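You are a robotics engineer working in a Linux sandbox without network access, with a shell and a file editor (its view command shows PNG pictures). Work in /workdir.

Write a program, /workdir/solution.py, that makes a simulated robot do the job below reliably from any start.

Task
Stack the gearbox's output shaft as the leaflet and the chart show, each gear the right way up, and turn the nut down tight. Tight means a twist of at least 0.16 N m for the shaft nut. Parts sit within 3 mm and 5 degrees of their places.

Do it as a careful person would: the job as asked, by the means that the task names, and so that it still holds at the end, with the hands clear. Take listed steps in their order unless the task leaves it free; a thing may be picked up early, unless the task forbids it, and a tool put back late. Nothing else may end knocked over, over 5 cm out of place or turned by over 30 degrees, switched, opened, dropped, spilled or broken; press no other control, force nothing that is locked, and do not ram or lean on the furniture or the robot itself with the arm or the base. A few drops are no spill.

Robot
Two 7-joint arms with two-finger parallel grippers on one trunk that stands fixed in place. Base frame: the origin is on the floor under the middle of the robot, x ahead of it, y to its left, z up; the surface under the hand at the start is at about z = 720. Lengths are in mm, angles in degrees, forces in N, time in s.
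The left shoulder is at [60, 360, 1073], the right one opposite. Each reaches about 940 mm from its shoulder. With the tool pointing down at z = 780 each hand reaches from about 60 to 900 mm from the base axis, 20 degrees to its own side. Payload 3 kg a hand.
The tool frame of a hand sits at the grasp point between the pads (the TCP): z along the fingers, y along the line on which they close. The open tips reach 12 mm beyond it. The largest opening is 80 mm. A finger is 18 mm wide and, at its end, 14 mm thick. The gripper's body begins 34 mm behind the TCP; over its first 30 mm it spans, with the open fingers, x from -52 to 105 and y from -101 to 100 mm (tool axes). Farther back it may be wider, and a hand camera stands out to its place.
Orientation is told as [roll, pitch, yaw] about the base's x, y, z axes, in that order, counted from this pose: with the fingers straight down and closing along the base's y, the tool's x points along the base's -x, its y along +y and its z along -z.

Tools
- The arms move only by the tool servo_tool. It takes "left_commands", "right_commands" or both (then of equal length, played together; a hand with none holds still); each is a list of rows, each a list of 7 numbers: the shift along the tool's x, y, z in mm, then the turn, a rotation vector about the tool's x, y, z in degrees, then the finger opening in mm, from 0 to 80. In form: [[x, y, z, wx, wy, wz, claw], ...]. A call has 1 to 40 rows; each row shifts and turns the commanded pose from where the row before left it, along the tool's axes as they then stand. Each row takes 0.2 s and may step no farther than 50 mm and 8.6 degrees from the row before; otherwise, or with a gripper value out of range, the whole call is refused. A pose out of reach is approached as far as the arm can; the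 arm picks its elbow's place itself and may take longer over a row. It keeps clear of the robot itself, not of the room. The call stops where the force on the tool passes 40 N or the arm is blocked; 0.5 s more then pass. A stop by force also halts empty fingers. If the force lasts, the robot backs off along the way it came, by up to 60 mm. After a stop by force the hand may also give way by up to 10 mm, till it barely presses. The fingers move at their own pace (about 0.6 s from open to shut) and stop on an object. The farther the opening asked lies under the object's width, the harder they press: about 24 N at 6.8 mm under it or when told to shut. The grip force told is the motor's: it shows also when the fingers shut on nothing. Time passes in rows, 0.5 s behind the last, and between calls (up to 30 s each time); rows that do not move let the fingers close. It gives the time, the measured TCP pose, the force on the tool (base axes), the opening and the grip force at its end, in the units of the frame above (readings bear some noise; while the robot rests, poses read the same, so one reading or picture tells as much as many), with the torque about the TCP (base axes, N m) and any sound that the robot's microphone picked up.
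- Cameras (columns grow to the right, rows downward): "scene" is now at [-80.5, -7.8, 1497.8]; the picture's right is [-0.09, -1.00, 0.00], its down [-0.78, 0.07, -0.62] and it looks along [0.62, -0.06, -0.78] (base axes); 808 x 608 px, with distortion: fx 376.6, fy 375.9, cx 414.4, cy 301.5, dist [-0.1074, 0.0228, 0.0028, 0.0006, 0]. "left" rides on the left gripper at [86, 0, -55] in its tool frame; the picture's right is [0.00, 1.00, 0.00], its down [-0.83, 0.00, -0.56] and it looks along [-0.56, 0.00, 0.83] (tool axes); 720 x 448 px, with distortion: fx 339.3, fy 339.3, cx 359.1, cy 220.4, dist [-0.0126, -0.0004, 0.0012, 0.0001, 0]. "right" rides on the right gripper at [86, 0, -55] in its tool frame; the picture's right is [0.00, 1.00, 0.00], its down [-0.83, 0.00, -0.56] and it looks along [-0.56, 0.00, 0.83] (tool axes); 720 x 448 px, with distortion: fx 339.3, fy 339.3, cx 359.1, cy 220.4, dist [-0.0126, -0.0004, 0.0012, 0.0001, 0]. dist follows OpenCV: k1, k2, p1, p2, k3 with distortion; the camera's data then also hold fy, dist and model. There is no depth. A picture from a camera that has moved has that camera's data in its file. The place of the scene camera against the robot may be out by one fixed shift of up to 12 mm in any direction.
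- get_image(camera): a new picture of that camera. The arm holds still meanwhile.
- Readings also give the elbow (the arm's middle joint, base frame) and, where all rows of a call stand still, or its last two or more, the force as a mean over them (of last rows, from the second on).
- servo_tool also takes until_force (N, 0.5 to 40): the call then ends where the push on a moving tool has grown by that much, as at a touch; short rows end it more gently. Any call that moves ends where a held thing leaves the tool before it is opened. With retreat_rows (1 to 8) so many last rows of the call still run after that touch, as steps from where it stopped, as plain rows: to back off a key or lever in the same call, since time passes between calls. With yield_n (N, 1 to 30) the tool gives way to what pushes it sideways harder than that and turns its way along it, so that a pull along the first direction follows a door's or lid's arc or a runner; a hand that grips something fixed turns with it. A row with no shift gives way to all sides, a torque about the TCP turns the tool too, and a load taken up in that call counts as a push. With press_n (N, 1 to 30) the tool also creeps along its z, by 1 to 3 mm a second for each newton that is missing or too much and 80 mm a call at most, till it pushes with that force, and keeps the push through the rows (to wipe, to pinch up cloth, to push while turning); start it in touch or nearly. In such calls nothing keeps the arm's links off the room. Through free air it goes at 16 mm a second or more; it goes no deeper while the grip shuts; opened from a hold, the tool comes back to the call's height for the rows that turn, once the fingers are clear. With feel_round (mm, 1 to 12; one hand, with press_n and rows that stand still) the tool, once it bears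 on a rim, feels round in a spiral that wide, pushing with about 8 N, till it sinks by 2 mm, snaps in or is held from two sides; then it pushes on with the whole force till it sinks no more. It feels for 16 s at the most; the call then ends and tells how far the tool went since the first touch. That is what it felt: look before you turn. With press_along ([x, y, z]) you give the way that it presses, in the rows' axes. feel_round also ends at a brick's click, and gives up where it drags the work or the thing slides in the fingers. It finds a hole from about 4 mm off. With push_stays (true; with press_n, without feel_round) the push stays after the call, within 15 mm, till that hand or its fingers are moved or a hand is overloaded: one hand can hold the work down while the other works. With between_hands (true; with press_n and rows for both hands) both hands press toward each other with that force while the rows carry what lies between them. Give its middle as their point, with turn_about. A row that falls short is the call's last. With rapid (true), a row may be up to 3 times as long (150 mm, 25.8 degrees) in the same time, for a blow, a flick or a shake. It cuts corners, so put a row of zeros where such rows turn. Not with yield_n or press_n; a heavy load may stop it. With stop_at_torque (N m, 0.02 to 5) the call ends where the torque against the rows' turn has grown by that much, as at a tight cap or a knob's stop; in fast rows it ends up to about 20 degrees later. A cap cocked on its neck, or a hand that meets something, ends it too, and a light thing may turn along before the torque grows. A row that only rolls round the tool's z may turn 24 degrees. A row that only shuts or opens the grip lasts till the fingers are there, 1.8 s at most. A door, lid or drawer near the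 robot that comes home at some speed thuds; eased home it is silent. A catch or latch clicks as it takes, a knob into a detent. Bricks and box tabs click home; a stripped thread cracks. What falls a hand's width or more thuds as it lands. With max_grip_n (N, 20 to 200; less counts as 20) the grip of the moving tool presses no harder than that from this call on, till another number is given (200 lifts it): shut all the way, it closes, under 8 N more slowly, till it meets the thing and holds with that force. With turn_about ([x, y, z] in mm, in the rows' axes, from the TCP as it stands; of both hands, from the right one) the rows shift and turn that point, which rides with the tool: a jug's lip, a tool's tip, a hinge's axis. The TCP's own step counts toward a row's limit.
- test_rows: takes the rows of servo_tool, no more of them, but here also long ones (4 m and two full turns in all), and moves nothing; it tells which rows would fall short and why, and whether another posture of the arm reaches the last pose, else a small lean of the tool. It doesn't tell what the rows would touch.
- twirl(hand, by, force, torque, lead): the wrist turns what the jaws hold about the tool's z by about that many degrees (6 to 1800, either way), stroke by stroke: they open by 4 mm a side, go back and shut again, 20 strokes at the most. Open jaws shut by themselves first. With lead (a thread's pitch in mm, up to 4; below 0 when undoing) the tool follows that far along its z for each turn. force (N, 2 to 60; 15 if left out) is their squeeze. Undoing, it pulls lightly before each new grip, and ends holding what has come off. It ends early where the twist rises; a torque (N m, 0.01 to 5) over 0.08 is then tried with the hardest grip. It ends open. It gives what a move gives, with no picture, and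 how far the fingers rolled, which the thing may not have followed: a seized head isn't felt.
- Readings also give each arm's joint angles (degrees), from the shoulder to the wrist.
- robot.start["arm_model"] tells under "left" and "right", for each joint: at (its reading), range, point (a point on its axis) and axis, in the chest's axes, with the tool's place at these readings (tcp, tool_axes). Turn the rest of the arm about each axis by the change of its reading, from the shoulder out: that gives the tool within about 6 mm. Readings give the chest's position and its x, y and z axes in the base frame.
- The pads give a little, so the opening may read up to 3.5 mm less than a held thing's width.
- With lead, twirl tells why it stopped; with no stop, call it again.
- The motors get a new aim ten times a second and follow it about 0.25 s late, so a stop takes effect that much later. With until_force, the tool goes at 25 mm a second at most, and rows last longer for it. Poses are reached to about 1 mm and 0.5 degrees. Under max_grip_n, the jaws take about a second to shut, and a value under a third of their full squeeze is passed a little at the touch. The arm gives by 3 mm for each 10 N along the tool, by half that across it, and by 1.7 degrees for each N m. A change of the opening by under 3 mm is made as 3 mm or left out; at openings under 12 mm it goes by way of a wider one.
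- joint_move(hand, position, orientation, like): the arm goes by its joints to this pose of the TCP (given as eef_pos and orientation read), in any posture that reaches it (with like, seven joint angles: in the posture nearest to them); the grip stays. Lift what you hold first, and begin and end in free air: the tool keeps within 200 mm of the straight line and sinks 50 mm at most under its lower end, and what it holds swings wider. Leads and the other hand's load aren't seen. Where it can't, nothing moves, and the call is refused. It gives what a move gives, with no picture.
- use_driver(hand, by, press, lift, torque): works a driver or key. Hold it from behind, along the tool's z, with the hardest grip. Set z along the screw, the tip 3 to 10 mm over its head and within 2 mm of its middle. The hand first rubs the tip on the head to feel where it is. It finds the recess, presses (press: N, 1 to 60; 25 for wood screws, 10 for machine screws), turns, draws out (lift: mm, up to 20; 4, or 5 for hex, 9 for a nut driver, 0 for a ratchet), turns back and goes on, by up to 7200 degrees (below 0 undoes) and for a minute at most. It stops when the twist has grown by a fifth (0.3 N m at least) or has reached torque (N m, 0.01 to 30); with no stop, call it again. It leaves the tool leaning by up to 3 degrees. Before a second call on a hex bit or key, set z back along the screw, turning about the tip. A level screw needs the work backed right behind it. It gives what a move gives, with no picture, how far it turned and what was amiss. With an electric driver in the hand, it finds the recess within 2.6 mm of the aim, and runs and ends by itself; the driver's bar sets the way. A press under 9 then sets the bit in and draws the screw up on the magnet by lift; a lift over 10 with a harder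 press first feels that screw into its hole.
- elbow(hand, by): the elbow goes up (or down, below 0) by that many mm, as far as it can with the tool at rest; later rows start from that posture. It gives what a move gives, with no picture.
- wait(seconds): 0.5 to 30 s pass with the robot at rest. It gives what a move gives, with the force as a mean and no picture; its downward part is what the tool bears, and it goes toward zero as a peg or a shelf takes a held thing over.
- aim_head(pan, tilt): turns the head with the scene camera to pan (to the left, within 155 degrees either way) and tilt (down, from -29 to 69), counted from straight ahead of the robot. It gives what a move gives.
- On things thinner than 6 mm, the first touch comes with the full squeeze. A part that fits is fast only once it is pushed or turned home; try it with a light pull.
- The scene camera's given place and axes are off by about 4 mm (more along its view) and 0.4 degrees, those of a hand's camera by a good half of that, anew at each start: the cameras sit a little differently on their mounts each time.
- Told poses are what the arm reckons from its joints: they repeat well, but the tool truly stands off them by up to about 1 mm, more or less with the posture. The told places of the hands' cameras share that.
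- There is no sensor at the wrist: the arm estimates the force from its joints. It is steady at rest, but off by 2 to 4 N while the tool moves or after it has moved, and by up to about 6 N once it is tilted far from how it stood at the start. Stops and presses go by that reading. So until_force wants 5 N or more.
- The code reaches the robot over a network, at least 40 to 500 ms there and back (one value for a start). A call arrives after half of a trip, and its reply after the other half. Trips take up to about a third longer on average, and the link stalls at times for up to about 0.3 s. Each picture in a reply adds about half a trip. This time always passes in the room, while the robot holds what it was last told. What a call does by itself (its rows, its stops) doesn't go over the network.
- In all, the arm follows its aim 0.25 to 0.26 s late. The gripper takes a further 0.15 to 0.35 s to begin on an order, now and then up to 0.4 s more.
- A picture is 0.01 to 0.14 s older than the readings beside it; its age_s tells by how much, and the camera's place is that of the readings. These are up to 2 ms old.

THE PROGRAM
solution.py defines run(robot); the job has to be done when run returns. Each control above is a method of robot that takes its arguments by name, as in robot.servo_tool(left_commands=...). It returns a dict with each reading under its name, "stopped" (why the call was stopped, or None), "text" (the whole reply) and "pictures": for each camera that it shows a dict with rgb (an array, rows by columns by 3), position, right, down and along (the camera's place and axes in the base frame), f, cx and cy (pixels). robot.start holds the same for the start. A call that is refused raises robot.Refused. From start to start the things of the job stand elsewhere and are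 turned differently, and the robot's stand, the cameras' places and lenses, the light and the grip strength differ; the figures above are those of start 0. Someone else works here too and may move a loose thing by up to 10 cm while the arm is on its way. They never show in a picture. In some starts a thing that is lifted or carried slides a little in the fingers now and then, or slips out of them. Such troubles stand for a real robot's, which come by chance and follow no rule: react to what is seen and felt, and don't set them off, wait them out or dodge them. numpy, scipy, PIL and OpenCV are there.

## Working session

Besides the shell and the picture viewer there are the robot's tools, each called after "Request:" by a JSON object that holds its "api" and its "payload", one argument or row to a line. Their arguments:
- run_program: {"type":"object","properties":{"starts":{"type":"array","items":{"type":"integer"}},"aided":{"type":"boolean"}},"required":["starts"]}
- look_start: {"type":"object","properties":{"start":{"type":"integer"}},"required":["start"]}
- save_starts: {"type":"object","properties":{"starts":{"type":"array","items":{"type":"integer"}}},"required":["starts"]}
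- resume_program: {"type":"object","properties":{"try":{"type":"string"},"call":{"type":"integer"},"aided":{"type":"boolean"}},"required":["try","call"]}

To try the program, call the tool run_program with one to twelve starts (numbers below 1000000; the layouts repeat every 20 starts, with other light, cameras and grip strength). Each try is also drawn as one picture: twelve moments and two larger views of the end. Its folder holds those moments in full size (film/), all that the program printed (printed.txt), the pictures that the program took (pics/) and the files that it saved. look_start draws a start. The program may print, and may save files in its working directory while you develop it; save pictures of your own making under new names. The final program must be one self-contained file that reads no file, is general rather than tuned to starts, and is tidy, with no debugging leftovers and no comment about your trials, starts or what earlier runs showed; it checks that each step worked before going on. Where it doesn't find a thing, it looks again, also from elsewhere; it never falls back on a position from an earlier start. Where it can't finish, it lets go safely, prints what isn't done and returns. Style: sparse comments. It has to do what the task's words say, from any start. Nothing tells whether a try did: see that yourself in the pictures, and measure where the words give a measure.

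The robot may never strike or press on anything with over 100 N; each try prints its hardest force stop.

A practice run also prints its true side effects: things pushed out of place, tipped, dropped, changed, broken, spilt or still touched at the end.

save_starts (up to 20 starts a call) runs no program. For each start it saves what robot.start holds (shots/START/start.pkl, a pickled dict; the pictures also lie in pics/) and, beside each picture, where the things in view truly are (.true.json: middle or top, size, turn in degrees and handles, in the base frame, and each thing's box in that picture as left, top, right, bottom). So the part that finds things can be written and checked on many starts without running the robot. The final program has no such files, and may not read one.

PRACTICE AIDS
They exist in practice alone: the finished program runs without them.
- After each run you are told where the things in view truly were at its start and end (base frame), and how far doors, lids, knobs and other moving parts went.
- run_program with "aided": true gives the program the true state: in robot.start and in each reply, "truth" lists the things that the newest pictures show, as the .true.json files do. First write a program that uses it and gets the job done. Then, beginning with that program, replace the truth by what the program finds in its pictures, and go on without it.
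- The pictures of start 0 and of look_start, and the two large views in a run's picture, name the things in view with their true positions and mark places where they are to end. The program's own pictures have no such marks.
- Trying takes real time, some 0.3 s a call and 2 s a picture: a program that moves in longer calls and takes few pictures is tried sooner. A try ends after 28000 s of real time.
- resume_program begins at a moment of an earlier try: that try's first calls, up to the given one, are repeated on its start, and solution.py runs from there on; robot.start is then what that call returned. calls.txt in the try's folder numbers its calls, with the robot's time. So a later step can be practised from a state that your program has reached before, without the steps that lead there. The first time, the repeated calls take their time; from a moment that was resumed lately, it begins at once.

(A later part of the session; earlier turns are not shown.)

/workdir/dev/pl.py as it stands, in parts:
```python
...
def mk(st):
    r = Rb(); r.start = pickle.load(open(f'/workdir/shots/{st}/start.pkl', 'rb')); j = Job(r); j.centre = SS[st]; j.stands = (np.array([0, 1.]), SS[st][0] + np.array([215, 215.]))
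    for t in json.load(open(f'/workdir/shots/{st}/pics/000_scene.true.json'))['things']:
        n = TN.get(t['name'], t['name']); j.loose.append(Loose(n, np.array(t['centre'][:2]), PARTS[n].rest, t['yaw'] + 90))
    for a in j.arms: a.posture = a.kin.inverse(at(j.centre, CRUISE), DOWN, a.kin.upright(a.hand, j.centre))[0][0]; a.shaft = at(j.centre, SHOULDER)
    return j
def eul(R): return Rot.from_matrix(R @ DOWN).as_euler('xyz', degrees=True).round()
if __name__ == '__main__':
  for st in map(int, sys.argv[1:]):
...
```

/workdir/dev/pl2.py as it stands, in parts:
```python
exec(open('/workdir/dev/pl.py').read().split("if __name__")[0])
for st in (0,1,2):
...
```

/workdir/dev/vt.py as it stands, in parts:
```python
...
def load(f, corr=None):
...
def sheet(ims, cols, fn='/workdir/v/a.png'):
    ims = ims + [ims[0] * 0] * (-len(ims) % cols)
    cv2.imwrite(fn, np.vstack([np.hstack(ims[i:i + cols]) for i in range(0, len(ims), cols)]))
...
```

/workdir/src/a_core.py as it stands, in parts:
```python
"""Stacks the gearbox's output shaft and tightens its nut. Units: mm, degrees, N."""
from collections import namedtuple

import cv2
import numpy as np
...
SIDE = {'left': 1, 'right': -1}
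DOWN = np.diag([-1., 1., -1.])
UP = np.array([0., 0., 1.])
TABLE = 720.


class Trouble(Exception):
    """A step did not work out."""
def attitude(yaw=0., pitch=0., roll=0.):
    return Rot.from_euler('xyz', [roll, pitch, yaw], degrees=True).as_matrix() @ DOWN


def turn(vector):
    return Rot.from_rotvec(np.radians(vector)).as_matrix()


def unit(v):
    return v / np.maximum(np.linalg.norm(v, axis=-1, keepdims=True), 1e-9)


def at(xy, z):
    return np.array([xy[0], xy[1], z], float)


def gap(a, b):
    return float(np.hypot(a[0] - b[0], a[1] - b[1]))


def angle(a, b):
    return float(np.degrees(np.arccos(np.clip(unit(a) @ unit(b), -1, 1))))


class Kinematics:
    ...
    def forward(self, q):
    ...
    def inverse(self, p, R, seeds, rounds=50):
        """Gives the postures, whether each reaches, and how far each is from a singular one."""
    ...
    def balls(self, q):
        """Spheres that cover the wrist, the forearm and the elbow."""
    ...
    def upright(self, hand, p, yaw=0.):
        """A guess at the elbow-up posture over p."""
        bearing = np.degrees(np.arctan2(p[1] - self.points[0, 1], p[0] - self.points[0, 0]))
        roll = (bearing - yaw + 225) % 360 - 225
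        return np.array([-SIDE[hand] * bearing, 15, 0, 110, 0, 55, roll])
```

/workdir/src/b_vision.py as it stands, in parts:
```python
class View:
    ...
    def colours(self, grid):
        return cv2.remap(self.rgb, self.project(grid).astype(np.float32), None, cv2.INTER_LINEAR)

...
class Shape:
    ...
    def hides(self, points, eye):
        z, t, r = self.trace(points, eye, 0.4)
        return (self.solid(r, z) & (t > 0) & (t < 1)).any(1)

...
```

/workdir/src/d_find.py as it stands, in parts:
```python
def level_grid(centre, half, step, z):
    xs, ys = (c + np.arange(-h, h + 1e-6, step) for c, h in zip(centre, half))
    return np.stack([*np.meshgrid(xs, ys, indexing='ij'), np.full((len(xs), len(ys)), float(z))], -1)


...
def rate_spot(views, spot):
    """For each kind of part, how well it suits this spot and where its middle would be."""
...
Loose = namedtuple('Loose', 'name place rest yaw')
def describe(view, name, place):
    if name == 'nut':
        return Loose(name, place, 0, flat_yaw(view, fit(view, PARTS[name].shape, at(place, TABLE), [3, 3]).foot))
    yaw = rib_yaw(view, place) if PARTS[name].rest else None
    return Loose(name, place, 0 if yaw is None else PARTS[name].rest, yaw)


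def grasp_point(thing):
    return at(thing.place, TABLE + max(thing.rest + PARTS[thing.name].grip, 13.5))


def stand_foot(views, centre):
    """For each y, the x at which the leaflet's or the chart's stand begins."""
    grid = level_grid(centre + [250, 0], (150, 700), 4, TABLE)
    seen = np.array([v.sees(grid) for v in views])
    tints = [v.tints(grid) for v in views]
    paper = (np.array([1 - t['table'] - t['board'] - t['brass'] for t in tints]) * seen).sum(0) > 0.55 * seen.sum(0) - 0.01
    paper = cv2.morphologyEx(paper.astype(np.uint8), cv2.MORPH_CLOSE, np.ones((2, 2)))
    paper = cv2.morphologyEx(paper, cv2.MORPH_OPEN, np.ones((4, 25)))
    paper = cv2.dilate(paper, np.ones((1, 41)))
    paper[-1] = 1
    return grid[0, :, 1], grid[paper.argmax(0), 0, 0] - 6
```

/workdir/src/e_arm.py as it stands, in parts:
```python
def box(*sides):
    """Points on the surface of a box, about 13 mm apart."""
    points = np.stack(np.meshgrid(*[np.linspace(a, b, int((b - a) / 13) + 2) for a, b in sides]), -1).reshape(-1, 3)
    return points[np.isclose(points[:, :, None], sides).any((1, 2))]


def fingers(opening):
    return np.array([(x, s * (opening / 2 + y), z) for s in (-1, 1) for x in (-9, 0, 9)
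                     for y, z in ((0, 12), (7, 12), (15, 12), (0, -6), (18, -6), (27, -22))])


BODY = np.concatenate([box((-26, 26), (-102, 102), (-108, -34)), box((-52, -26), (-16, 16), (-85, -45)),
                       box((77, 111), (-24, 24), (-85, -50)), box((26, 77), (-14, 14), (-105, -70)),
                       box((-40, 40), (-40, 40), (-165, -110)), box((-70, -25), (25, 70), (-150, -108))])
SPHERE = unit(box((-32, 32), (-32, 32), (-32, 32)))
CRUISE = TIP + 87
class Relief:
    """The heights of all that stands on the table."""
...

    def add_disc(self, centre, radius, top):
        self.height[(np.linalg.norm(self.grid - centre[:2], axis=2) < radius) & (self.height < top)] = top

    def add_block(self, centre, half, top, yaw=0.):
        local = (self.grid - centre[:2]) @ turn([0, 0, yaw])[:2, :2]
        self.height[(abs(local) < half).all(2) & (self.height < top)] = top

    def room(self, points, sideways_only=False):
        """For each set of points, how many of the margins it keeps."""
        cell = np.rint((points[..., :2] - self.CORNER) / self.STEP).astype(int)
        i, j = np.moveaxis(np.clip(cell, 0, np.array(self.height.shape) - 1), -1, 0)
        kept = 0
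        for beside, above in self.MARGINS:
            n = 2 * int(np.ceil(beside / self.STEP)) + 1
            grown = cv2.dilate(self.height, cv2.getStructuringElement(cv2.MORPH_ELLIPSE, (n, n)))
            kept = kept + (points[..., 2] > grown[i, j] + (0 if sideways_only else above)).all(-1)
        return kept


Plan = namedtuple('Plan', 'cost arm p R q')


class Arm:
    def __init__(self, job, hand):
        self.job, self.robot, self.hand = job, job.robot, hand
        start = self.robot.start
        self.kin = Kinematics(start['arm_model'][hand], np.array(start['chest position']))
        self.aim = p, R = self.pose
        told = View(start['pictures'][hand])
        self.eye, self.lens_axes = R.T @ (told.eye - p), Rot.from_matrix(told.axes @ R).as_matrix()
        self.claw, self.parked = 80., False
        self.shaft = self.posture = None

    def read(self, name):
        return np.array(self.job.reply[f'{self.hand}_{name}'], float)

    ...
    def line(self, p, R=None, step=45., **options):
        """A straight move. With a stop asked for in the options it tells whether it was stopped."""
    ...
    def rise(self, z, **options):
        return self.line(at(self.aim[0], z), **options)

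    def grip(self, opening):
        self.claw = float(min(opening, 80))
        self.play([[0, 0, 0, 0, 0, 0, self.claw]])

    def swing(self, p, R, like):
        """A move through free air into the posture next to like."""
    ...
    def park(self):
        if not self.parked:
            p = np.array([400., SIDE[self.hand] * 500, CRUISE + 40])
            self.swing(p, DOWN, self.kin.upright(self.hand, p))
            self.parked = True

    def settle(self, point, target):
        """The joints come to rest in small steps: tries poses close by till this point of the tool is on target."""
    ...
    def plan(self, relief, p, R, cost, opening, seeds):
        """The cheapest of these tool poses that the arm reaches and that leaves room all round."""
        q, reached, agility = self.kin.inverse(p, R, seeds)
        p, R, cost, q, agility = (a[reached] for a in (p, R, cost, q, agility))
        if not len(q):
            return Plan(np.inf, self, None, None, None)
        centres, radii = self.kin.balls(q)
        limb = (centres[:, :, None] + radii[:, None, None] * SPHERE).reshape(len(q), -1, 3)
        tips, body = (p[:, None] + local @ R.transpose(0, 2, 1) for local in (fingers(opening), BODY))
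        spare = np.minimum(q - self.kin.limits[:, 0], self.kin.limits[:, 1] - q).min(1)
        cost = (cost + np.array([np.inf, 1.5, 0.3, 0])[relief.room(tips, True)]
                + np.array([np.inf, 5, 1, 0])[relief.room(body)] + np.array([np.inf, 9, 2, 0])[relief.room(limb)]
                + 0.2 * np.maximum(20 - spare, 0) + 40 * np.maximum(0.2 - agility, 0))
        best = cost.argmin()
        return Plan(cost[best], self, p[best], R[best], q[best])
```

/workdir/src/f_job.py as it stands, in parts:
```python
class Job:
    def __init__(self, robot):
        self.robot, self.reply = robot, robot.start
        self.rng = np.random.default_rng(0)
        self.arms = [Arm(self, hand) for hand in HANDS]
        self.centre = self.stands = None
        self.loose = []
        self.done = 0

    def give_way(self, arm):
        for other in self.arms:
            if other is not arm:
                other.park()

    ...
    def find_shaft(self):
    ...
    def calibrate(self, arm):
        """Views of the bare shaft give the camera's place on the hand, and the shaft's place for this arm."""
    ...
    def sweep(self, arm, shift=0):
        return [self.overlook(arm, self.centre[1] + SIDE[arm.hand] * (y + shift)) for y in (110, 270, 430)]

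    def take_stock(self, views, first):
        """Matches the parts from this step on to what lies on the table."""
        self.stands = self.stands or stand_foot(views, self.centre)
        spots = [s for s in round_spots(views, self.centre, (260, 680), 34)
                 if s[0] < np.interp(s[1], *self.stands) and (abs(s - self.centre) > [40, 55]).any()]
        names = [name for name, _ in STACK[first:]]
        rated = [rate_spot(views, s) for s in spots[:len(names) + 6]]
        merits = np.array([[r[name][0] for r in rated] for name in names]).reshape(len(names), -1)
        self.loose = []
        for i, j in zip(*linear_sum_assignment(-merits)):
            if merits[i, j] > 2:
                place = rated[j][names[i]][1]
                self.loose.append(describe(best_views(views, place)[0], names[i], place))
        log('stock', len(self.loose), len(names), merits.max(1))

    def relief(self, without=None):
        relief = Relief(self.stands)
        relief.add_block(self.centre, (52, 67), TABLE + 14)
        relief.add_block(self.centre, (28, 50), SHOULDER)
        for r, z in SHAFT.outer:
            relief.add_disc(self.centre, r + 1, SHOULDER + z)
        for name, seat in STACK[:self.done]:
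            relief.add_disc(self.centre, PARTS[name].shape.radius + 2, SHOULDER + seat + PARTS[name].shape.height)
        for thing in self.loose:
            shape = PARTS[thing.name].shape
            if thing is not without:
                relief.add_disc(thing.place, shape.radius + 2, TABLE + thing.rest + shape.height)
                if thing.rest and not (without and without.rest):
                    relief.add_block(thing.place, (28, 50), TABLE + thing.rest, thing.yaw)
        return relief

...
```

View /workdir/v/a.png

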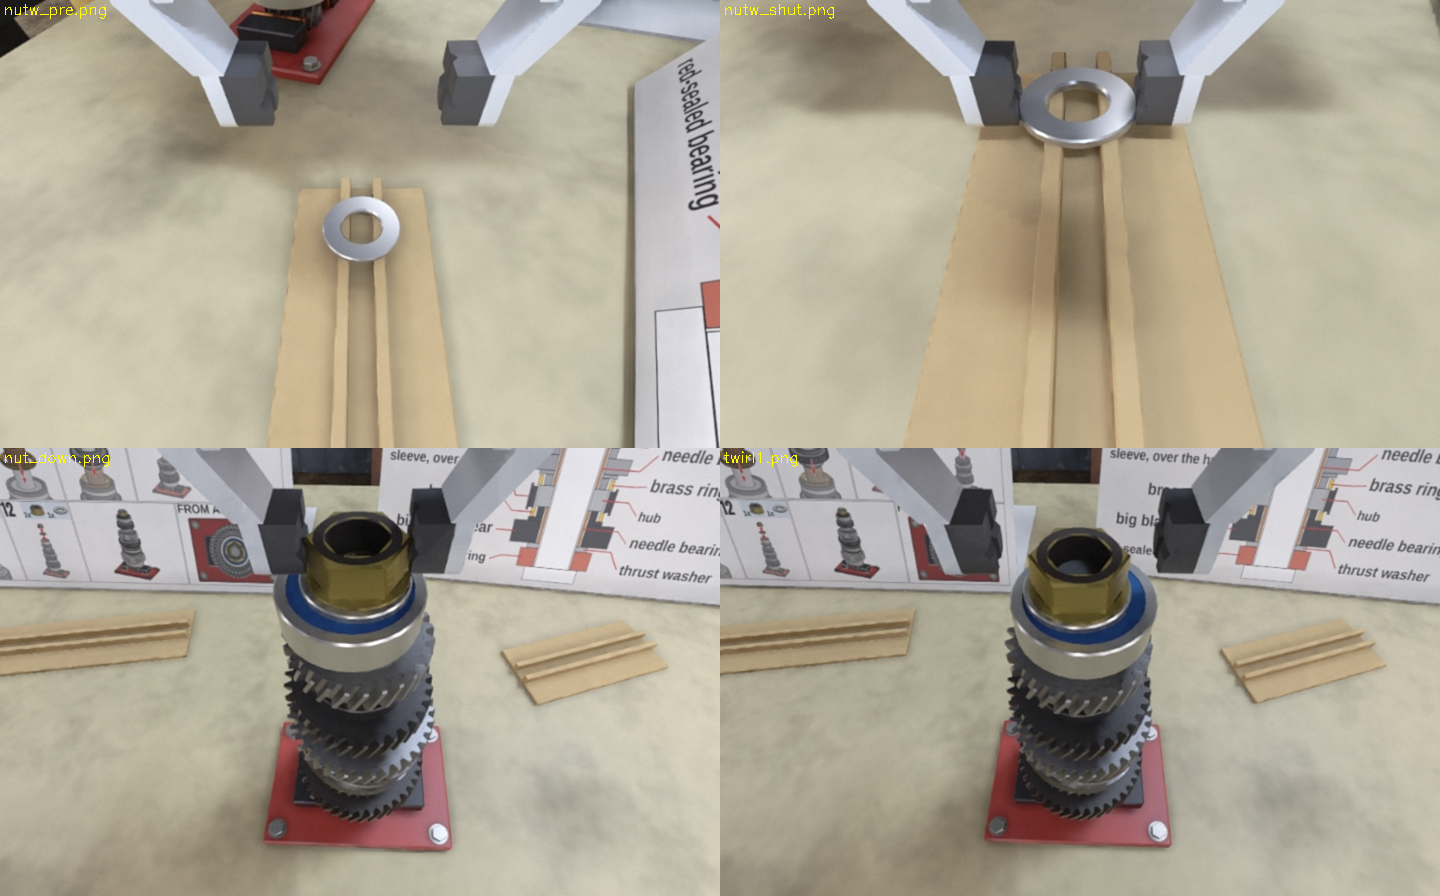

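```bash
cd /workdir && python3 - <<'E'
import re
s = open('src/e_arm.py').read()
s = s.replace('''                       box((-40, 40), (-40, 40), (-165, -110)), box((-70, -25), (25, 70), (-150, -108))])''',
'''                       box((-70, -25), (25, 70), (-150, -108)),
                       [(46 * np.cos(a), 46 * np.sin(a), z) for a in np.arange(0, 6.3, 0.25) for z in (-110, -137, -165)]])''')
s = s.replace('''        kept = 0
        for beside, above in self.MARGINS:''', '''        kept = 0
        for beside, above in self.MARGINS:''')
s = s.replace('''        q, reached, agility = self.kin.inverse(p, R, seeds)
        p, R, cost, q, agility = (a[reached] for a in (p, R, cost, q, agility))
''', '''        q, reached, agility = self.kin.inverse(p, R, seeds)
        high, clear, _ = self.kin.inverse(p * [1, 1, 0] + CRUISE * UP, R, q, 20)
        cost = cost + np.maximum(abs(high - q).max(1) - 50, 0) / 10
        p, R, cost, q, agility = (a[reached & clear] for a in (p, R, cost, q, agility))
''')
open('src/e_arm.py', 'w').write(s)

s = open('src/d_find.py').read()
a = s.index('def grasp_point'); b = s.index('def stand_foot')
s = s[:a] + '''def grasps(thing):
    """Ways to take a thing from above: the hand's yaw, the TCP's height over the thing's foot, and a cost."""
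    part = PARTS[thing.name]
    if thing.name == 'nut':
        return [(thing.yaw + off, part.grip, 0) for off in range(0, 360, 60)]
    lowest = max(part.grip, 13.5) if part.shape.height > 5 else 11.8
    if not thing.rest:
        return [(yaw, lowest, 0) for yaw in range(0, 360, 15)]
    ways = []
    for off in range(0, 360, 12):
        along, across = abs(np.sin(np.radians(off))), abs(np.cos(np.radians(off)))
        beside_ribs = part.width / 2 * across - 9 * along > 12.5
        ways.append((thing.yaw + off, part.grip, 3 * along) if beside_ribs else (thing.yaw + off, lowest, 7))
    return ways


''' + s[b:]
open('src/d_find.py', 'w').write(s)

s = open('src/f_job.py').read()
s = s[:s.index('    def relief(self')]
s = s.replace('''        self.loose = []
        self.done = 0
''', '''        self.loose, self.boards = [], []
        self.done = self.setbacks = 0
''')
s = s.replace('''        log('stock', len(self.loose), len(names), merits.max(1))
''', '''        self.boards += [thing for thing in self.loose if thing.rest]
        log('stock', len(self.loose), len(names), merits.max(1))
''')
s += '''    def relief(self, stacked, without=None):
        """The table with so many parts on the shaft; with None, the shaft is left out."""
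        relief = Relief(self.stands)
        relief.add_block(self.centre, (52, 67), TABLE + 14)
        relief.add_block(self.centre, (28, 50), SHOULDER)
        if stacked is not None:
            for r, z in SHAFT.outer:
                relief.add_disc(self.centre, r + 1, SHOULDER + z)
            for name, seat in STACK[:stacked]:
                for r, z in PARTS[name].shape.outer:
                    relief.add_disc(self.centre, r + 2, SHOULDER + seat + z)
        for thing in self.loose:
            shape = PARTS[thing.name].shape
            if thing is not without:
                relief.add_disc(thing.place, shape.radius + 2, TABLE + thing.rest + shape.height)
        for thing in [] if without and without.rest else self.boards:
            relief.add_block(thing.place, (55, 28), TABLE + thing.rest, thing.yaw)
        return relief

    # Picking up and setting down

    def plan_pick(self, thing, stacked):
        relief, plans = self.relief(stacked, thing), []
        for arm in self.arms:
            across = -SIDE[arm.hand] * thing.place[1]
            options = []
            for (yaw, height, cost), pitch, elbow in product(grasps(thing), (0, -15, 15), (0, -30, 30)):
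                yaw = (yaw + 180) % 360 - 180
                cost += abs(yaw) / 120 + abs(pitch) / 1.5 + abs(elbow) / 40 + across / 400 + self.rng.uniform(0, self.setbacks)
                options.append((at(thing.place, TABLE + thing.rest + height + abs(pitch) / 8), attitude(yaw, pitch), cost,
                                arm.kin.upright(arm.hand, thing.place, yaw) + [-elbow, 0, elbow, 0, 0, 0, 0]))
            p, R, cost, seeds = map(np.array, zip(*options))
            if across < 220:
                plans.append(arm.plan(relief, p, R, cost, min(80, PARTS[thing.name].width + 14), seeds))
        return min(plans, key=lambda plan: plan.cost)

    def pick(self, thing, plan):
        name, part = thing.name, PARTS[thing.name]
        cost, arm, p, R, q = plan
        if cost == np.inf:
            raise Trouble(f'the {name} is out of reach')
        log('plan', name, thing.place - self.centre, arm.hand, cost, Rot.from_matrix(R @ DOWN).as_euler('xyz', degrees=True), q.round())
        self.give_way(arm)
        arm.swing(at(p, CRUISE), R, q)
        arm.claw = min(80, part.width + 14)
        arm.rise(TABLE + 90)
        view = arm.view()
        rated = rate_spot([view], thing.place)
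        log('look', [(n, round(rated[n][0], 1)) for n in sorted(rated, key=lambda n: -rated[n][0])[:2]], rated[name][1] - thing.place)
        if rated[name][0] < max(2, 0.9 * max(merit for merit, _ in rated.values())):
            raise Trouble(f'the {name} is not where it was')
        self.loose = [t for t in self.loose if t is not thing]
        seen = describe(view, name, rated[name][1])
        if name == 'nut':
            R = turn([0, 0, (seen.yaw - thing.yaw + 30) % 60 - 30]) @ R
        p = at(seen.place, p[2])
        room = arm.plan(self.relief(self.done, seen), p[None], R[None], np.zeros(1), arm.claw, arm.read('joint angles'))
        if room.cost == np.inf or seen.rest != thing.rest:
            raise Trouble(f'the {name} cannot be taken as planned')
        arm.line(at(p, TABLE + seen.rest + part.shape.height + 18), R, step=25)
        if arm.line(p, step=5, until_force=12):
            raise Trouble(f'the fingers met something beside the {name}')
        arm.grip(0)
        log('grip', arm.read('opening'), arm.read('grasp_force'), arm.read('force'), arm.pose[0] - p, arm.read('joint angles'))
        arm.hold = Hold(name, R.T @ (at(seen.place, TABLE + seen.rest) - p), R.T)
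        arm.check_hold()
        arm.rise(p[2] + 30, step=15)
        arm.rise(CRUISE)
        return arm

    def fetch(self, name):
        things = sorted((t for t in self.loose if t.name == name), key=lambda t: gap(t.place, self.centre))
        for thing in things:
            plan = self.plan_pick(thing, self.done)
            if plan.cost < np.inf or thing is things[-1]:
                return self.pick(thing, plan)
        raise Trouble(f'no {name} was found')

    def set_aside(self, arm):
        """Sets the held part down where there is room all round."""
        relief = self.relief(self.done)
        x, y = np.moveaxis(relief.grid - self.centre, -1, 0)
        merit = np.minimum(cv2.distanceTransform((relief.height <= TABLE).astype(np.uint8), cv2.DIST_L2, 5) * relief.STEP, 80)
        merit -= 0.03 * np.hypot(x, y) + 0.3 * np.maximum(abs(relief.grid[..., 0] - 520) - 130, 0)
        merit[(abs(x) > 140) | (abs(y) > 450) | (np.hypot(x, y) < 175) | (SIDE[arm.hand] * relief.grid[..., 1] < -100)] = -np.inf
        spot = relief.grid[np.unravel_index(merit.argmax(), merit.shape)]
        p, R = arm.pose_for(at(spot, TABLE))
        log('aside', arm.hold.name, spot - self.centre, merit.max())
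        arm.swing(at(p, CRUISE), R, arm.kin.upright(arm.hand, p))
        arm.line(p + 16 * UP, step=35)
        arm.line(p - 4 * UP, step=2, until_force=7)
        self.loose.append(Loose(arm.hold.name, spot, 0, 0.))
        arm.grip(PARTS[arm.hold.name].width + 14)
        arm.rise(CRUISE)

    def clear_ahead(self):
        """Moves away the parts that the growing stack would put out of reach."""
        waiting = sorted(self.loose, key=lambda t: gap(t.place, self.centre))
        for step, (name, _) in enumerate(STACK):
            thing = next((t for t in waiting if t.name == name), None)
            waiting = [t for t in waiting if t is not thing]
            if thing and not thing.rest and gap(thing.place, self.centre) < 130:
                now = self.plan_pick(thing, self.done)
                if self.plan_pick(thing, step).cost > now.cost + 4:
                    self.set_aside(self.pick(thing, now))

    # Putting on

    def hidden(self, view, shaft):
        """A test for the points that the shaft and the top of the stack hide."""
        solids = [(SHAFT, 0)] + [(PARTS[name].shape, seat) for name, seat in STACK[:self.done][-3:]]
        return lambda points: np.any([shape.hides(points - shaft - (z - 0.7) * UP, view.eye - shaft - (z - 0.7) * UP)
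                                      for shape, z in solids], 0)

    def measure_hold(self, arm, span):
        arm.check_hold()
        (name, foot, axes), view, (p, R) = arm.hold, arm.view(), arm.pose
        found = fit(view, PARTS[name].shape, p + R @ foot, span, R @ axes, self.hidden(view, arm.shaft), passes=3)
        log('hold', R.T @ (found.foot - p) - foot, (R.T @ found.R)[:2, 2] * 57.3, found.score)
        arm.hold = Hold(name, R.T @ (found.foot - p), R.T @ found.R)

    def thread(self, arm, name, seat):
        """Lowers the held part over the shaft as far as the hand can go."""
        def pose(z):
            p, R = arm.pose_for(at(arm.shaft, z))
            return at(p, max(p[2], TIP - 30.5, SHOULDER + seat + 13.5)), R

        bore = PARTS[name].shape.bore
        arm.swing(at(arm.shaft, CRUISE), DOWN, arm.posture)
        arm.line(*pose(TIP + 14))
        self.measure_hold(arm, [5, 2, 6, 2, 6])
        if bore < 12:
            arm.line(*pose(TIP + 2))
            arm.settle(arm.hold.foot, arm.shaft)
        else:
            arm.line(*pose(TIP + 5))
        if name == 'nut':
            arm.line(*pose(TIP - 8), step=1.5, until_force=6)
        elif name == 'small bearing':
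            arm.line(*pose(SHOULDER + seat + 4), step=3, until_force=10)
        elif not arm.line(*pose(SHOULDER + seat + 1.5), step=5, until_force=10) and bore > 15:
            self.measure_hold(arm, [3, 1, 4, 1, 4])
            arm.settle(arm.hold.foot, arm.shaft)
        log('release', self.reply['stopped'], arm.pose[0] + arm.pose[1] @ arm.hold.foot - arm.shaft, arm.read('force'))

    def locate(self, view, shaft, name, seat):
        """Where on the shaft the part is, and whether that is its seat."""
        shape, hidden = PARTS[name].shape, self.hidden(view, shaft)
        play = min(shape.bore - 10, 7) if shape.bore > 16 else 2
        fits = [fit(view, shape, shaft + z * UP, [play, play, 7, 6, 6], hidden=hidden)
                for z in np.arange(seat + 4, min(seat + 150, 182), 12)]
        fits.append(fit(view, shape, shaft + seat * UP, [1, 1, 2, 1, 1], hidden=hidden))
        found = max(fits, key=lambda f: f.score)
        if fits[-1].score > found.score - 0.03:
            found = fits[-1]
        log('scan', np.array([f.score for f in fits]), found.foot - shaft - seat * UP, angle(found.R[:, 2], UP))
        return found, gap(found.foot, shaft) < 1.3 and found.foot[2] - shaft[2] < seat + 2.5 and angle(found.R[:, 2], UP) < 3.5

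    def push(self, arm, end):
        """Pushes straight down to end, or till the force is firm."""
        rest = arm.read('force')[2]
        for _ in range(60):
            p, force = arm.pose[0], arm.read('force')[2] - rest
            log('push', p - end, arm.aim[0] - end, arm.read('force'), arm.read('moment'), near(self))
            if force > 30 or p[2] < end[2] - 3:
                break
            if arm.line(arm.aim[0] + at(0.5 * (end - p), -np.clip((33 - force) / 2.5, 1, 8)), step=3, until_force=40):
                break
        arm.line(arm.pose[0] + 10 * UP, step=10)

    def come_sideways(self, z):
        """Turns a hand toward the shaft from the side where it has most room down to height z."""
        relief, plans = self.relief(None), []
        for arm in self.arms:
            R = np.repeat([attitude(yaw, 75) for yaw in range(0, 360, 10)], 10, 0)
            p = at(self.centre, z) - 8 * unit(R[:, :, 2] * [1, 1, 0])
            seeds = arm.posture + self.rng.uniform(-1, 1, (len(R), 7)) * [40, 20, 40, 20, 150, 50, 130] + [0, 25, 0, 0, 0, 20, -45]
            seeds = arm.kin.inverse(p, R, seeds)[0]
            cost = np.linalg.norm(seeds - arm.posture, axis=1) / 100 + self.rng.uniform(0, self.setbacks, len(R))
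            plans.append(arm.plan(relief, p, R, cost, 80, seeds))
        return min(plans, key=lambda plan: plan.cost)

    def seat_sideways(self, name, seat):
        """Presses the large bearing home, or brings a part that hangs or lies askew onto the shaft's axis."""
        part = PARTS[name]
        height = part.shape.height + 11.8 if part.seal else max(part.grip, 14.5)
        cost, arm, _, R, q = self.come_sideways(SHOULDER + seat + height)
        if cost == np.inf:
            raise Trouble('the shaft cannot be reached from the side')
        log('side', arm.hand, cost, Rot.from_matrix(R @ DOWN).as_euler('xyz', degrees=True), q.round())
        back, shaft = -unit(R[:, 2] * [1, 1, 0]), arm.shaft
        self.give_way(arm)
        arm.swing(at(shaft, CRUISE + 50) + 60 * back, R, q)
        for shift in (0, -2, 2, -4, 4, None):
            arm.claw = 80
            arm.line(at(shaft, max(TIP - 45, SHOULDER + seat + height + 20)) + 60 * back, step=30)
            view = arm.view()
            bare = fit(view, SHAFT, shaft, [4, 4, 3, 0.7, 0.7], hidden=lambda points: points[:, 2] < SHOULDER + seat + 50, passes=3)
            shaft = bare.foot + 130 * (bare.R[:, 2] - UP)
            log('sideshaft', shaft - arm.shaft, bare.R[:2, 2] * 57.3, bare.score, arm.read('joint angles'))
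            found, seated = self.locate(view, shaft, name, seat)
            if seated or shift is None:
                break
            if part.seal:
                end = shaft + (seat + height) * UP + (9.3 + shift) * back
                arm.line(at(end, found.foot[2] + height + 9), step=20)
                arm.grip(2 * part.shape.bore + 8)
                self.push(arm, end)
            else:
                middle = found.foot + part.shape.height / 2 * (found.R[:, 2] - UP)
                arm.line(middle + 4 * back + (part.shape.height + 22) * UP, step=20)
                arm.line(middle + 4 * back + height * UP, step=4, until_force=8)
                point = R.T @ (middle - arm.pose[0]) * [1, 0, 1]
                arm.grip(0)
                log('nudge', arm.read('opening'), arm.read('force'), near(self))
                arm.settle(point, shaft)
                log('nudged', arm.read('force'), near(self))
                arm.grip(part.width + 10)
                arm.rise(arm.aim[0][2] + 25, step=15)
        arm.line(at(shaft, CRUISE + 50) + 60 * back)
        arm.park()
        if not seated:
            raise Trouble(f'the {name} does not go home')

    def tighten(self, arm, seat):
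        shape, foot = PARTS['nut'].shape, at(arm.shaft, TIP - 4)
        for _ in range(12):
            self.reply = self.robot.twirl(hand=arm.hand, by=720, lead=1.5, torque=TORQUE)
            arm.aim, arm.claw, arm.hold, stop = arm.pose, float(arm.read('opening')), None, self.reply['stopped']
            log('twirl', self.reply['text'].split('\\n')[-4:], arm.pose[0] - arm.shaft, arm.read('orientation'), arm.read('force'), near(self))
            view = arm.view()
            found = fit(view, shape, foot, [1.5, 1.5, 6, 2, 2], hidden=self.hidden(view, arm.shaft), passes=3)
            foot = at(arm.shaft, found.foot[2])
            log('nut', found.foot - arm.shaft - seat * UP, found.score)
            if stop and 'torque' in stop:
                if foot[2] > SHOULDER + seat + 2.5:
                    raise Trouble('the nut binds above its seat')
                return
            arm.line(foot + 16.5 * UP, step=3)
        raise Trouble('the nut does not get tight')

    def add(self, name, seat):
        arm = self.fetch(name)
        if angle(arm.hold.axes[:, 2], -UP) > 8:
            self.set_aside(arm)
            arm = self.pick(self.loose[-1], self.plan_pick(self.loose[-1], self.done))
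        self.thread(arm, name, seat)
        if name == 'nut':
            self.tighten(arm, seat)
            arm.rise(CRUISE)
            return
        arm.grip(80)
        if name == 'small bearing':
            arm.line(at(arm.shaft, TIP + 14), DOWN)
            arm.grip(26)
            self.push(arm, arm.shaft + (seat + PARTS[name].shape.height + 12) * UP)
            arm.grip(80)
        seated = self.locate(arm.view(), arm.shaft, name, seat)[1]
        log('SEAT', name, seated, near(self))
        arm.rise(CRUISE)
        if not seated:
            self.seat_sideways(name, seat)

    def back_off(self):
        for arm in self.arms:
            arm.aim = p, R = arm.pose
            if arm.hold and arm.read('opening') < PARTS[arm.hold.name].width - 4:
                arm.hold = None
            if not arm.hold:
                arm.grip(min(80, arm.read('opening') + 8))
            if p[2] < CRUISE - 10:
                if R[2, 2] > -0.5:
                    arm.line(p + 10 * UP - 60 * unit(R[:, 2] * [1, 1, 0]), step=15)
                arm.rise(CRUISE, step=25)
            if arm.hold:
                self.set_aside(arm)

    def work(self):
        self.find_shaft()
        views = []
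        for arm in self.arms:
            self.calibrate(arm)
            views += self.sweep(arm)
        self.take_stock(views, 0)
        self.clear_ahead()
        while self.done < len(STACK):
            try:
                if self.setbacks:
                    self.take_stock([v for arm in self.arms for v in self.sweep(arm)], self.done)
                self.add(*STACK[self.done])
                self.done, self.setbacks = self.done + 1, 0
            except (Trouble, self.robot.Refused) as trouble:
                log('TROUBLE', trouble)
                self.setbacks += 1
                if self.setbacks > 2:
                    raise
                self.back_off()


def run(robot):
    job = Job(robot)
    try:
        job.work()
    except (Trouble, robot.Refused) as trouble:
        print(f'Stopped: {trouble}. Not done:', ', '.join(name for name, _ in STACK[job.done:]))
        job.back_off()
    job.give_way(None)
'''
open('src/f_job.py', 'w').write(s)

s = open('src/e_arm.py').read()
s = s.replace('''Plan = namedtuple('Plan', 'cost arm p R q')
''', '''Plan = namedtuple('Plan', 'cost arm p R q')
Hold = namedtuple('Hold', 'name foot axes')  # in the tool's frame
''')
s = s.replace("self.shaft = self.posture = None", "self.shaft = self.posture = self.hold = None")
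s = s.replace('''        self.claw = float(min(opening, 80))
        self.play([[0, 0, 0, 0, 0, 0, self.claw]])
''', '''        self.claw, self.hold = float(min(opening, 80)), None
        self.play([[0, 0, 0, 0, 0, 0, self.claw]])

    def check_hold(self):
        if not -4 < self.read('opening') - PARTS[self.hold.name].width < (4 if self.hold.name == 'nut' else 2):
            name, self.hold = self.hold.name, None
            raise Trouble(f'the {name} is not in the fingers')

    def pose_for(self, foot):
        """The tool's pose that stands the held part upright there."""
        axis = DOWN @ self.hold.axes[:, 2]
        R = Rot.from_rotvec(np.cross(axis, UP)).as_matrix() @ DOWN if angle(axis, UP) > 1 else DOWN
        return foot - R @ self.hold.foot, R
''')
s = s.replace('''    def add_disc(self, centre, radius, top):
        self.height[(np.linalg.norm(self.grid - centre[:2], axis=2) < radius) & (self.height < top)] = top

    def add_block(self, centre, half, top, yaw=0.):
        local = (self.grid - centre[:2]) @ turn([0, 0, yaw])[:2, :2]
        self.height[(abs(local) < half).all(2) & (self.height < top)] = top
''', '''    def add(self, centre, top, covers):
        i, j = ((centre[:2] - self.CORNER) / self.STEP).astype(int)
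        window = np.s_[max(i - 45, 0):max(i + 46, 0), max(j - 45, 0):max(j + 46, 0)]
        self.height[window] = np.maximum(self.height[window], top * covers(self.grid[window] - centre[:2]))

    def add_disc(self, centre, radius, top):
        self.add(centre, top, lambda d: np.linalg.norm(d, axis=2) < radius)

    def add_block(self, centre, half, top, yaw=0.):
        self.add(centre, top, lambda d: (abs(d @ turn([0, 0, yaw])[:2, :2]) < half).all(2))
''')
open('src/e_arm.py', 'w').write(s)
s = open('src/a_core.py').read()
s = s.replace("from collections import namedtuple\n", "from collections import namedtuple\nfrom itertools import product\n").replace("TABLE = 720.\n", "TABLE = 720.\nTORQUE = 0.28\n")
open('src/a_core.py', 'w').write(s)
E
cat > dev/devtail.py <<'E'


# ---- development aids
import pickle, time, traceback
np.set_printoptions(suppress=True, linewidth=220, precision=2)
DEV = {'job': None, 'n': 0, 'truth': {}}
def log(*a):
    j = DEV['job']
    s = ' '.join(f'{x:.2f}' if isinstance(x, (float, np.floating)) else str(x) for x in a).replace('np.float64', '')
    with open('log.txt', 'a') as f: f.write(f"[{j.reply['time']:.0f} v{DEV['n']}] {s}\n")
    if a[0] in ('TROUBLE',): print(f"{j.reply['time']:.0f} step {j.done}", s[:150])
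def near(j):
    ts = [t for t in j.reply.get('truth') or [] if gap(t['centre'], j.centre) < 25]
    return [(t['name'][:10], (np.array(t['centre'][:2]) - j.centre).round().tolist(), t['centre'][2] - t['size'][2] / 2 - SHOULDER, t['tilt']) for t in sorted(ts, key=lambda t: -t['centre'][2])[:2]]
_init, _view = Job.__init__, Arm.view
def _i(self, robot):
    DEV['job'] = self; _init(self, robot)
def _v(self, *a, **k):
    v = _view(self, *a, **k); DEV['n'] += 1
    tag = traceback.extract_stack()[-2].name
    lens = dict(v.lens); lens['rgb'] = cv2.imencode('.png', lens['rgb'])[1]
    pickle.dump(dict(lens=lens, eye=v.eye, axes=v.axes, free=np.packbits(v.free), table=v.table, pose=self.pose, shaft=self.shaft, done=self.job.done, hand=self.hand,
                     hold=self.hold and tuple(self.hold), truth=self.job.reply.get('truth'), centre=self.job.centre), open(f"v{DEV['n']:03d}_{self.job.done:02d}_{tag}.pkl", 'wb'))
    return v
Job.__init__, Arm.view = _i, _v
E
cat > dev/build.py <<'E'
#!/usr/bin/env python3
import glob, sys, re
s = ''.join(open(f).read() for f in sorted(glob.glob('/workdir/src/*.py')))
if 'final' in sys.argv:
    s = ''.join(l for l in s.splitlines(True) if not re.match(r'\s*log\(', l))
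else:
    s += open('/workdir/dev/devtail.py').read()
    for f in sys.argv[1:]: s += open(f).read()
open('/workdir/solution.py', 'w').write(s)
compile(s, 'solution.py', 'exec'); print(len(s.splitlines()), 'lines')
E
chmod +x dev/build.py; dev/build.py
python3 - <<'E'
s=open('/workdir/dev/pl.py').read()
s=s[:s.index("if __name__")]
s=s.replace("    for a in j.arms: a.posture","    j.boards = [t for t in j.loose if t.rest]\n    for a in j.arms: a.posture")
s+='''def low(arm, q0, q1):
    q = q0 + np.linspace(0, 1, 30)[:, None] * (q1 - q0); p, R, _, _ = arm.kin.forward(q); c, r = arm.kin.balls(q)
    return min((p[:, None] + np.r_[BODY, fingers(80)] @ R.transpose(0, 2, 1))[..., 2].min(), (c[..., 2] - r).min()).round()
if __name__ == '__main__':
  for st in map(int, sys.argv[1:]):
    j = mk(st); t = time.time()
    p = j.come_sideways(776); a = p.arm
    qh = a.kin.inverse(at(j.centre, CRUISE + 50) - 60 * unit(p.R[:, 2] * [1, 1, 0]), p.R, p.q)
    pk = np.array([400., SIDE[a.hand] * 500, CRUISE + 40]); qp = a.kin.inverse(pk, DOWN, a.kin.upright(a.hand, pk))[0][0]
    print(st, j.centre, 'side', round(p.cost, 1), a.hand, eul(p.R)[2], p.q.round(), qh[1], low(a, a.posture, qh[0][0]), low(a, qp, qh[0][0]), round(time.time() - t, 1))
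    now = {id(t): j.plan_pick(t, 0).cost for t in j.loose if gap(t.place, j.centre) < 130}
    for n, _ in STACK[:-1]:
        th = min((t for t in j.loose if t.name == n), key=lambda t: gap(t.place, j.centre)); t = time.time(); p = j.plan_pick(th, j.done)
        if p.cost > 3: print('   ', n, (th.place - j.centre), round(p.cost, 1), 'now', round(now.get(id(th), -1), 1), p.arm.hand, *((eul(p.R), p.q.round()) if p.R is not None else ()))
        j.loose = [t for t in j.loose if t is not th]; j.done += 1
'''
open('/workdir/dev/pl.py','w').write(s)
E
export OMP_NUM_THREADS=1; (python3 dev/pl.py 0 1 2 3 4 5 6 7 8 9 > v/p1.txt 2>&1 &) ; python3 dev/pl.py 10 11 12 13 14 15 16 17 18 19 > v/p2.txt 2>&1; sleep 5; cat v/p1.txt v/p2.txt | tr -s ' '; df -h /workdir | tail -1
```

```text
1042 lines
0 [545. 0.] side 2.3 right 170.0 [ 59. 43. -8. 119. -110. 62. -16.] [ True] 978.0 1019.0 0.4
 needle bearing [ 27. -88.] 3.2 now 3.2 right [ 0. 0. 105.] [ 28. 38. -0. 118. -0. 24. -77.]
 fourth gear [100. -78.] 3.6 now 2.6 right [0. 0. 0.] [ 9. 48. 17. 100. -23. 35. 40.]
1 [485. 146.] side 5.8 right -40.0 [18. 67. 21. 75. 50. 80. 43.] [ True] 977.0 1025.0 0.4
 second gear [-162. 255.] 10.2 now -1 left [ 0. 0. -75.] [ 7. 19. -29. 170. -54. -11. -41.]
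 spacer [-150. -421.] 4.5 now -1 right [0. 0. 0.] [ 17. 22. 0. 169. 0. -12. 17.]
 nut washer [ 46. -115.] 3.9 now 2.9 right [ 0. 0. -17.] [ 40. 42. 0. 110. 0. 27. 57.]
2 [589. 56.] side 5.8 right -60.0 [ 9. 64. 17. 81. 60. 74. 41.] [ True] 977.0 1025.0 0.4
3 [553. -52.] side 2.3 left -170.0 [ 66. 48. -13. 110. -103. 58. -20.] [ True] 979.0 1022.0 0.4
 hub [ 82. -40.] 17.6 now 16.6 left [ 0. -15. 165.] [ 29. 73. 15. 49. -10. 72. -155.]
 spacer [ 2. -90.] 11.7 now 1.7 right [ 0. -15. 90.] [ 8. 37. 14. 127. 26. 13. -95.]
 small bearing [-185. -324.] 3.1 now -1 right [0. 0. 0.] [ -3. 22. -0. 166. -0. -9. -3.]
4 [579. 14.] side 5.8 right -60.0 [ 8. 59. 13. 87. 62. 77. 37.] [ True] 979.0 1026.0 0.4
 hub [122. -11.] 10.2 now 4.2 left [-0. 15. 30.] [ 33. 67. -10. 61. 25. 63. 44.]
5 [429. -58.] side 5.9 right -40.0 [ 9. 48. 10. 110. 50. 84. 23.] [ True] 985.0 1016.0 0.4
 needle bearing [-121. 327.] 9.7 now -1 left [ 0. 0. -105.] [ 38. 22. -29. 170. -49. -14. -46.]
 small bearing [-137. -337.] 14.8 now -1 right [ 0. 15. -30.] [-16. 18. 10. 170. 25. 7. -2.]
6 [543. 44.] side 5.9 right -40.0 [ 8. 68. 20. 73. 43. 88. 42.] [ True] 977.0 1030.0 0.4
7 [649. 58.] side 2.3 right 170.0 [ 72. 60. -32. 94. -94. 41. -24.] [ True] 983.0 1013.0 0.4
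8 [591. 8.] side 2.3 left -170.0 [ 61. 46. -16. 114. -111. 56. -15.] [ True] 984.0 1021.0 0.4
 spacer [148. -62.] 12.7 now -1 right [ -0. -15. 15.] [ 13. 59. 12. 84. -28. 25. 27.]
9 [601. 8.] side 2.3 left -170.0 [ 61. 47. -16. 112. -111. 55. -16.] [ True] 985.0 1022.0 0.4
 third gear [-5. 96.] 5.2 now 0.2 left [ 0. 0. -60.] [ 18. 40. 7. 114. -10. 26. -28.]
10 [635. -4.] side 5.8 right -60.0 [ 5. 68. 15. 72. 56. 82. 43.] [ True] 976.0 1031.0 0.4
 third gear [95. 46.] 3.0 now 0.8 left [ 0. 0. -165.] [ 21. 61. 7. 72. -8. 47. -136.]
 spacer [112. -61.] 14.0 now 11.6 right [ 0. -15. 135.] [ 18. 69. 4. 58. 11. 60. -121.]
11 [477. 150.] side 5.8 right -40.0 [18. 66. 21. 77. 50. 79. 43.] [ True] 977.0 1023.0 0.4
 small bearing [-81. 30.] 13.1 now inf right [ 0. -15. -15.] [ 68. 46. -9. 106. -19. 26. 94.]
12 [589. -44.] side 5.8 left 60.0 [ 7. 63. 18. 82. 59. 74. 41.] [ True] 972.0 1023.0 0.4
 fourth gear [ 94. -46.] 13.6 now 12.9 right [ 0. -15. 135.] [ 33. 54. -15. 85. 33. 52. -135.]
13 [589. 92.] side 5.8 right -50.0 [13. 73. 18. 63. 52. 83. 48.] [ True] 976.0 1031.0 0.4
 large bearing [ 98. -15.] 14.3 now 14.3 left [-0. 15. 30.] [15. 58. 9. 79. 5. 53. 47.]
14 [483. 56.] side 2.3 right 170.0 [ 82. 47. -22. 117. -94. 56. -17.] [ True] 973.0 1012.0 0.4
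 hub [-77. -58.] 11.1 now 0.7 right [ -0. -15. 15.] [ 64. 35. -19. 140. -21. -6. 56.]
 second gear [-124. 196.] 3.7 now -1 left [0. 0. 0.] [ 20. 17. 1. 166. 5. -4. 17.]
15 [491. -50.] side 5.9 right -50.0 [ 5. 51. 11. 104. 55. 82. 27.] [ True] 983.0 1018.0 0.4
 small bearing [-154. -425.] 3.3 now -1 right [0. 0. 0.] [-23. 22. -0. 168. -0. -10. -23.]
16 [541. 106.] side 5.8 right -50.0 [15. 65. 17. 77. 56. 78. 42.] [ True] 978.0 1028.0 0.4
 hub [128. -14.] 8.0 now 8.0 left [ 0. 0. -60.] [ 1. 54. 25. 95. -33. 39. -17.]
17 [585. 156.] side 2.4 left -170.0 [ 52. 39. -17. 131. -130. 60. -2.] [ True] 990.0 1018.0 0.4
 hub [ 94. -65.] 4.2 now 3.3 right [ 0. 0. 150.] [ 25. 70. 18. 59. -21. 54. -105.]
 spacer [-66. 19.] inf now inf left [0. 0. 0.] [ 25. 32. -2. 134. 6. 13. 18.]
18 [629. -12.] side 5.8 right -60.0 [ 5. 66. 14. 75. 57. 82. 42.] [ True] 977.0 1031.0 0.4
 fourth gear [-69. -37.] inf now 10.3 left [0. 0. 0.] [ 48. 46. -9. 102. 12. 33. 32.]
19 [531. 10.] side 2.4 left 180.0 [ 67. 41. -17. 125. -122. 57. -6.] [ True] 987.0 1017.0 0.4
/dev/vda        252G  2.1G   80G   3% /
```

```bash
cd /workdir && cat dev/vt.py | head -50; ls runs/009_start17
```

```text
import pickle, glob, sys, time
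for f in ('a_core', 'b_vision', 'c_parts', 'd_find'): exec(open(f'/workdir/src/{f}.py').read())
np.set_printoptions(suppress=True, linewidth=200, precision=2)
CORR = {'right': [-0.71,-1.13,-1.08,-0.3,-0.14,0.17], 'left': [-2.7,1.36,1.4,0.07,-0.11,0.02]}
def which(p, l): return min(HANDS, key=lambda h: np.linalg.norm(p['position'] - l[h + '_eef_pos']))
def mask(v, tcp, R, w):
    for s in (-1, 1):
        for box in ([(x, s * (w / 2 + y), z) for x in (2, 9.5) for y, z in ((0.5, 11), (15, 11), (18, -8), (0.5, -8))],
                    [(x, s * (w / 2 + y), z) for x in (-11, 11) for y, z in ((3, -6), (16, 6), (52, -38), (10, -38))]):
            cv2.fillConvexPoly(v.free, cv2.convexHull(np.rint(v.project(tcp + np.array(box) @ R.T)).astype(np.int32)), 0)
def load(f, corr=None):
    p, l, t = pickle.load(open(f, 'rb')); h = which(p, l); v = View(p)
    if corr is None and 'start0/' in f: corr = CORR[h]
    if corr is not None:
        x = np.array(corr); v.eye = v.eye + x[:3] @ v.axes; v.axes = turn(x[3:]).T @ v.axes
    v.tcp = np.array(l[h + '_eef_pos']); v.R = attitude(*l[h + '_orientation'][::-1]); v.hand = h; v.truth = t; v.l = l
    mask(v, v.tcp, v.R, l[h + '_opening'])
    g = level_grid(v.tcp[:2], (150, 250), 10, 720); v.table = np.median(v.colours(g)[v.sees(g)], 0)
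    return v
def draw(v, items, box=None, sc=3, txt=''):
    im = cv2.resize(v.rgb[:, :, ::-1].astype(np.uint8), None, fx=sc, fy=sc, interpolation=cv2.INTER_CUBIC)
    m = cv2.resize(v.free, None, fx=sc, fy=sc, interpolation=cv2.INTER_NEAREST)
    im[cv2.morphologyEx(m, cv2.MORPH_GRADIENT, np.ones((2, 2), np.uint8)) > 0] = (255, 0, 255)
    for sh, f in items:
        P, T, W = sh.outline(f.R.T @ (v.eye - f.foot), 1.5); P = f.foot + P @ f.R.T
        for u in v.project(P[v.sees(P)]): cv2.circle(im, tuple(np.rint(((u + 0.5) * sc - 0.5) * 16).astype(int)), 12, (0, 255, 0), -1, cv2.LINE_AA, 4)
    if box is not None:
        c = v.project(items[0][1].foot + items[0][0].height * UP * 0.6) * sc; im = cv2.getRectSubPix(im, (int(box[0] * sc), int(box[1] * sc)), (float(round(c[0])), float(round(c[1]))))
    im = im[::-1, ::-1].copy(); cv2.putText(im, txt, (3, 14), 0, 0.5, (0, 255, 255), 1)
    return im
def sheet(ims, cols, fn='/workdir/v/a.png'):
    ims = ims + [ims[0] * 0] * (-len(ims) % cols)
    cv2.imwrite(fn, np.vstack([np.hstack(ims[i:i + cols]) for i in range(0, len(ims), cols)]))
NAMES = {'bearing': 'large bearing', 'washer': 'thrust washer', 'needle': 'needle bearing', 'gear1': 'first gear', 'ring': 'brass ring', 'hub': 'hub', 'sleeve': 'sleeve', 'ring2': 'brass ring', 'needle2': 'needle bearing', 'gear2': 'second gear', 'washer2': 'thrust washer', 'gear3': 'third gear', 'spacer': 'spacer', 'gear4': 'fourth gear', 'small': 'small bearing', 'nutw': 'nut washer', 'nut': 'nut'}
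def path(k, w): return glob.glob(f'/workdir/runs/00[48]_start0/{k}_{w}.pkl')[0]
calls.txt
film
film.png
pics
printed.txt
solution.py
sv_left_110.pkl
sv_left_110.png
sv_left_270.pkl
sv_left_270.png
sv_left_430.pkl
sv_left_430.png
sv_right_110.pkl
sv_right_110.png
sv_right_270.pkl
sv_right_270.png
sv_right_430.pkl
sv_right_430.png
top_left.pkl
top_left.png
top_right.pkl
top_right.png
```

```bash
cd /workdir && cat > dev/pt.py <<'E'
exec(open('/workdir/dev/vt.py').read())
SS = np.load('/workdir/dev/shafts.npy') - [7, 0]
ims=[]
for st in (1,3,5,7,10,12,13,17,18,19):
    v = load(f'/workdir/runs/009_start{st}/top_right.pkl')
    f = max((fit(v, SHAFT, at(SS[st] + [x, y], SHOULDER), [9, 9, 3, 0.5, 0.5]) for x in (-16, 0, 16) for y in (-16, 0, 16)), key=lambda f: f.score)
    print(st, f.foot[:2] + 150*f.R[:2,2] - SS[st], round(f.score,2))
    if st in (17, 18, 3):
        g = level_grid(f.foot[:2], (110, 110), 0.5, 730); im = v.colours(g)[::-1, ::-1, ::-1].astype(np.uint8).copy()
        cv2.rectangle(im, (220-134, 220-104), (220+134, 220+104), (0,255,0)); ims.append(im)
sheet(ims, 3)
E
OMP_NUM_THREADS=1 python3 dev/pt.py
```

```text
1 [8.93 5.99] 0.42
3 [-7.71  1.81] 0.36
5 [15.99 10.3 ] 0.45
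7 [-5.48 -6.67] 0.42
10 [9.32 5.44] 0.34
12 [ 7.88 -6.82] 0.36
13 [4.64 8.87] 0.35
17 [12.42 -4.53] 0.34
18 [17. 12.] 0.46
19 [13.07 -9.66] 0.43
```

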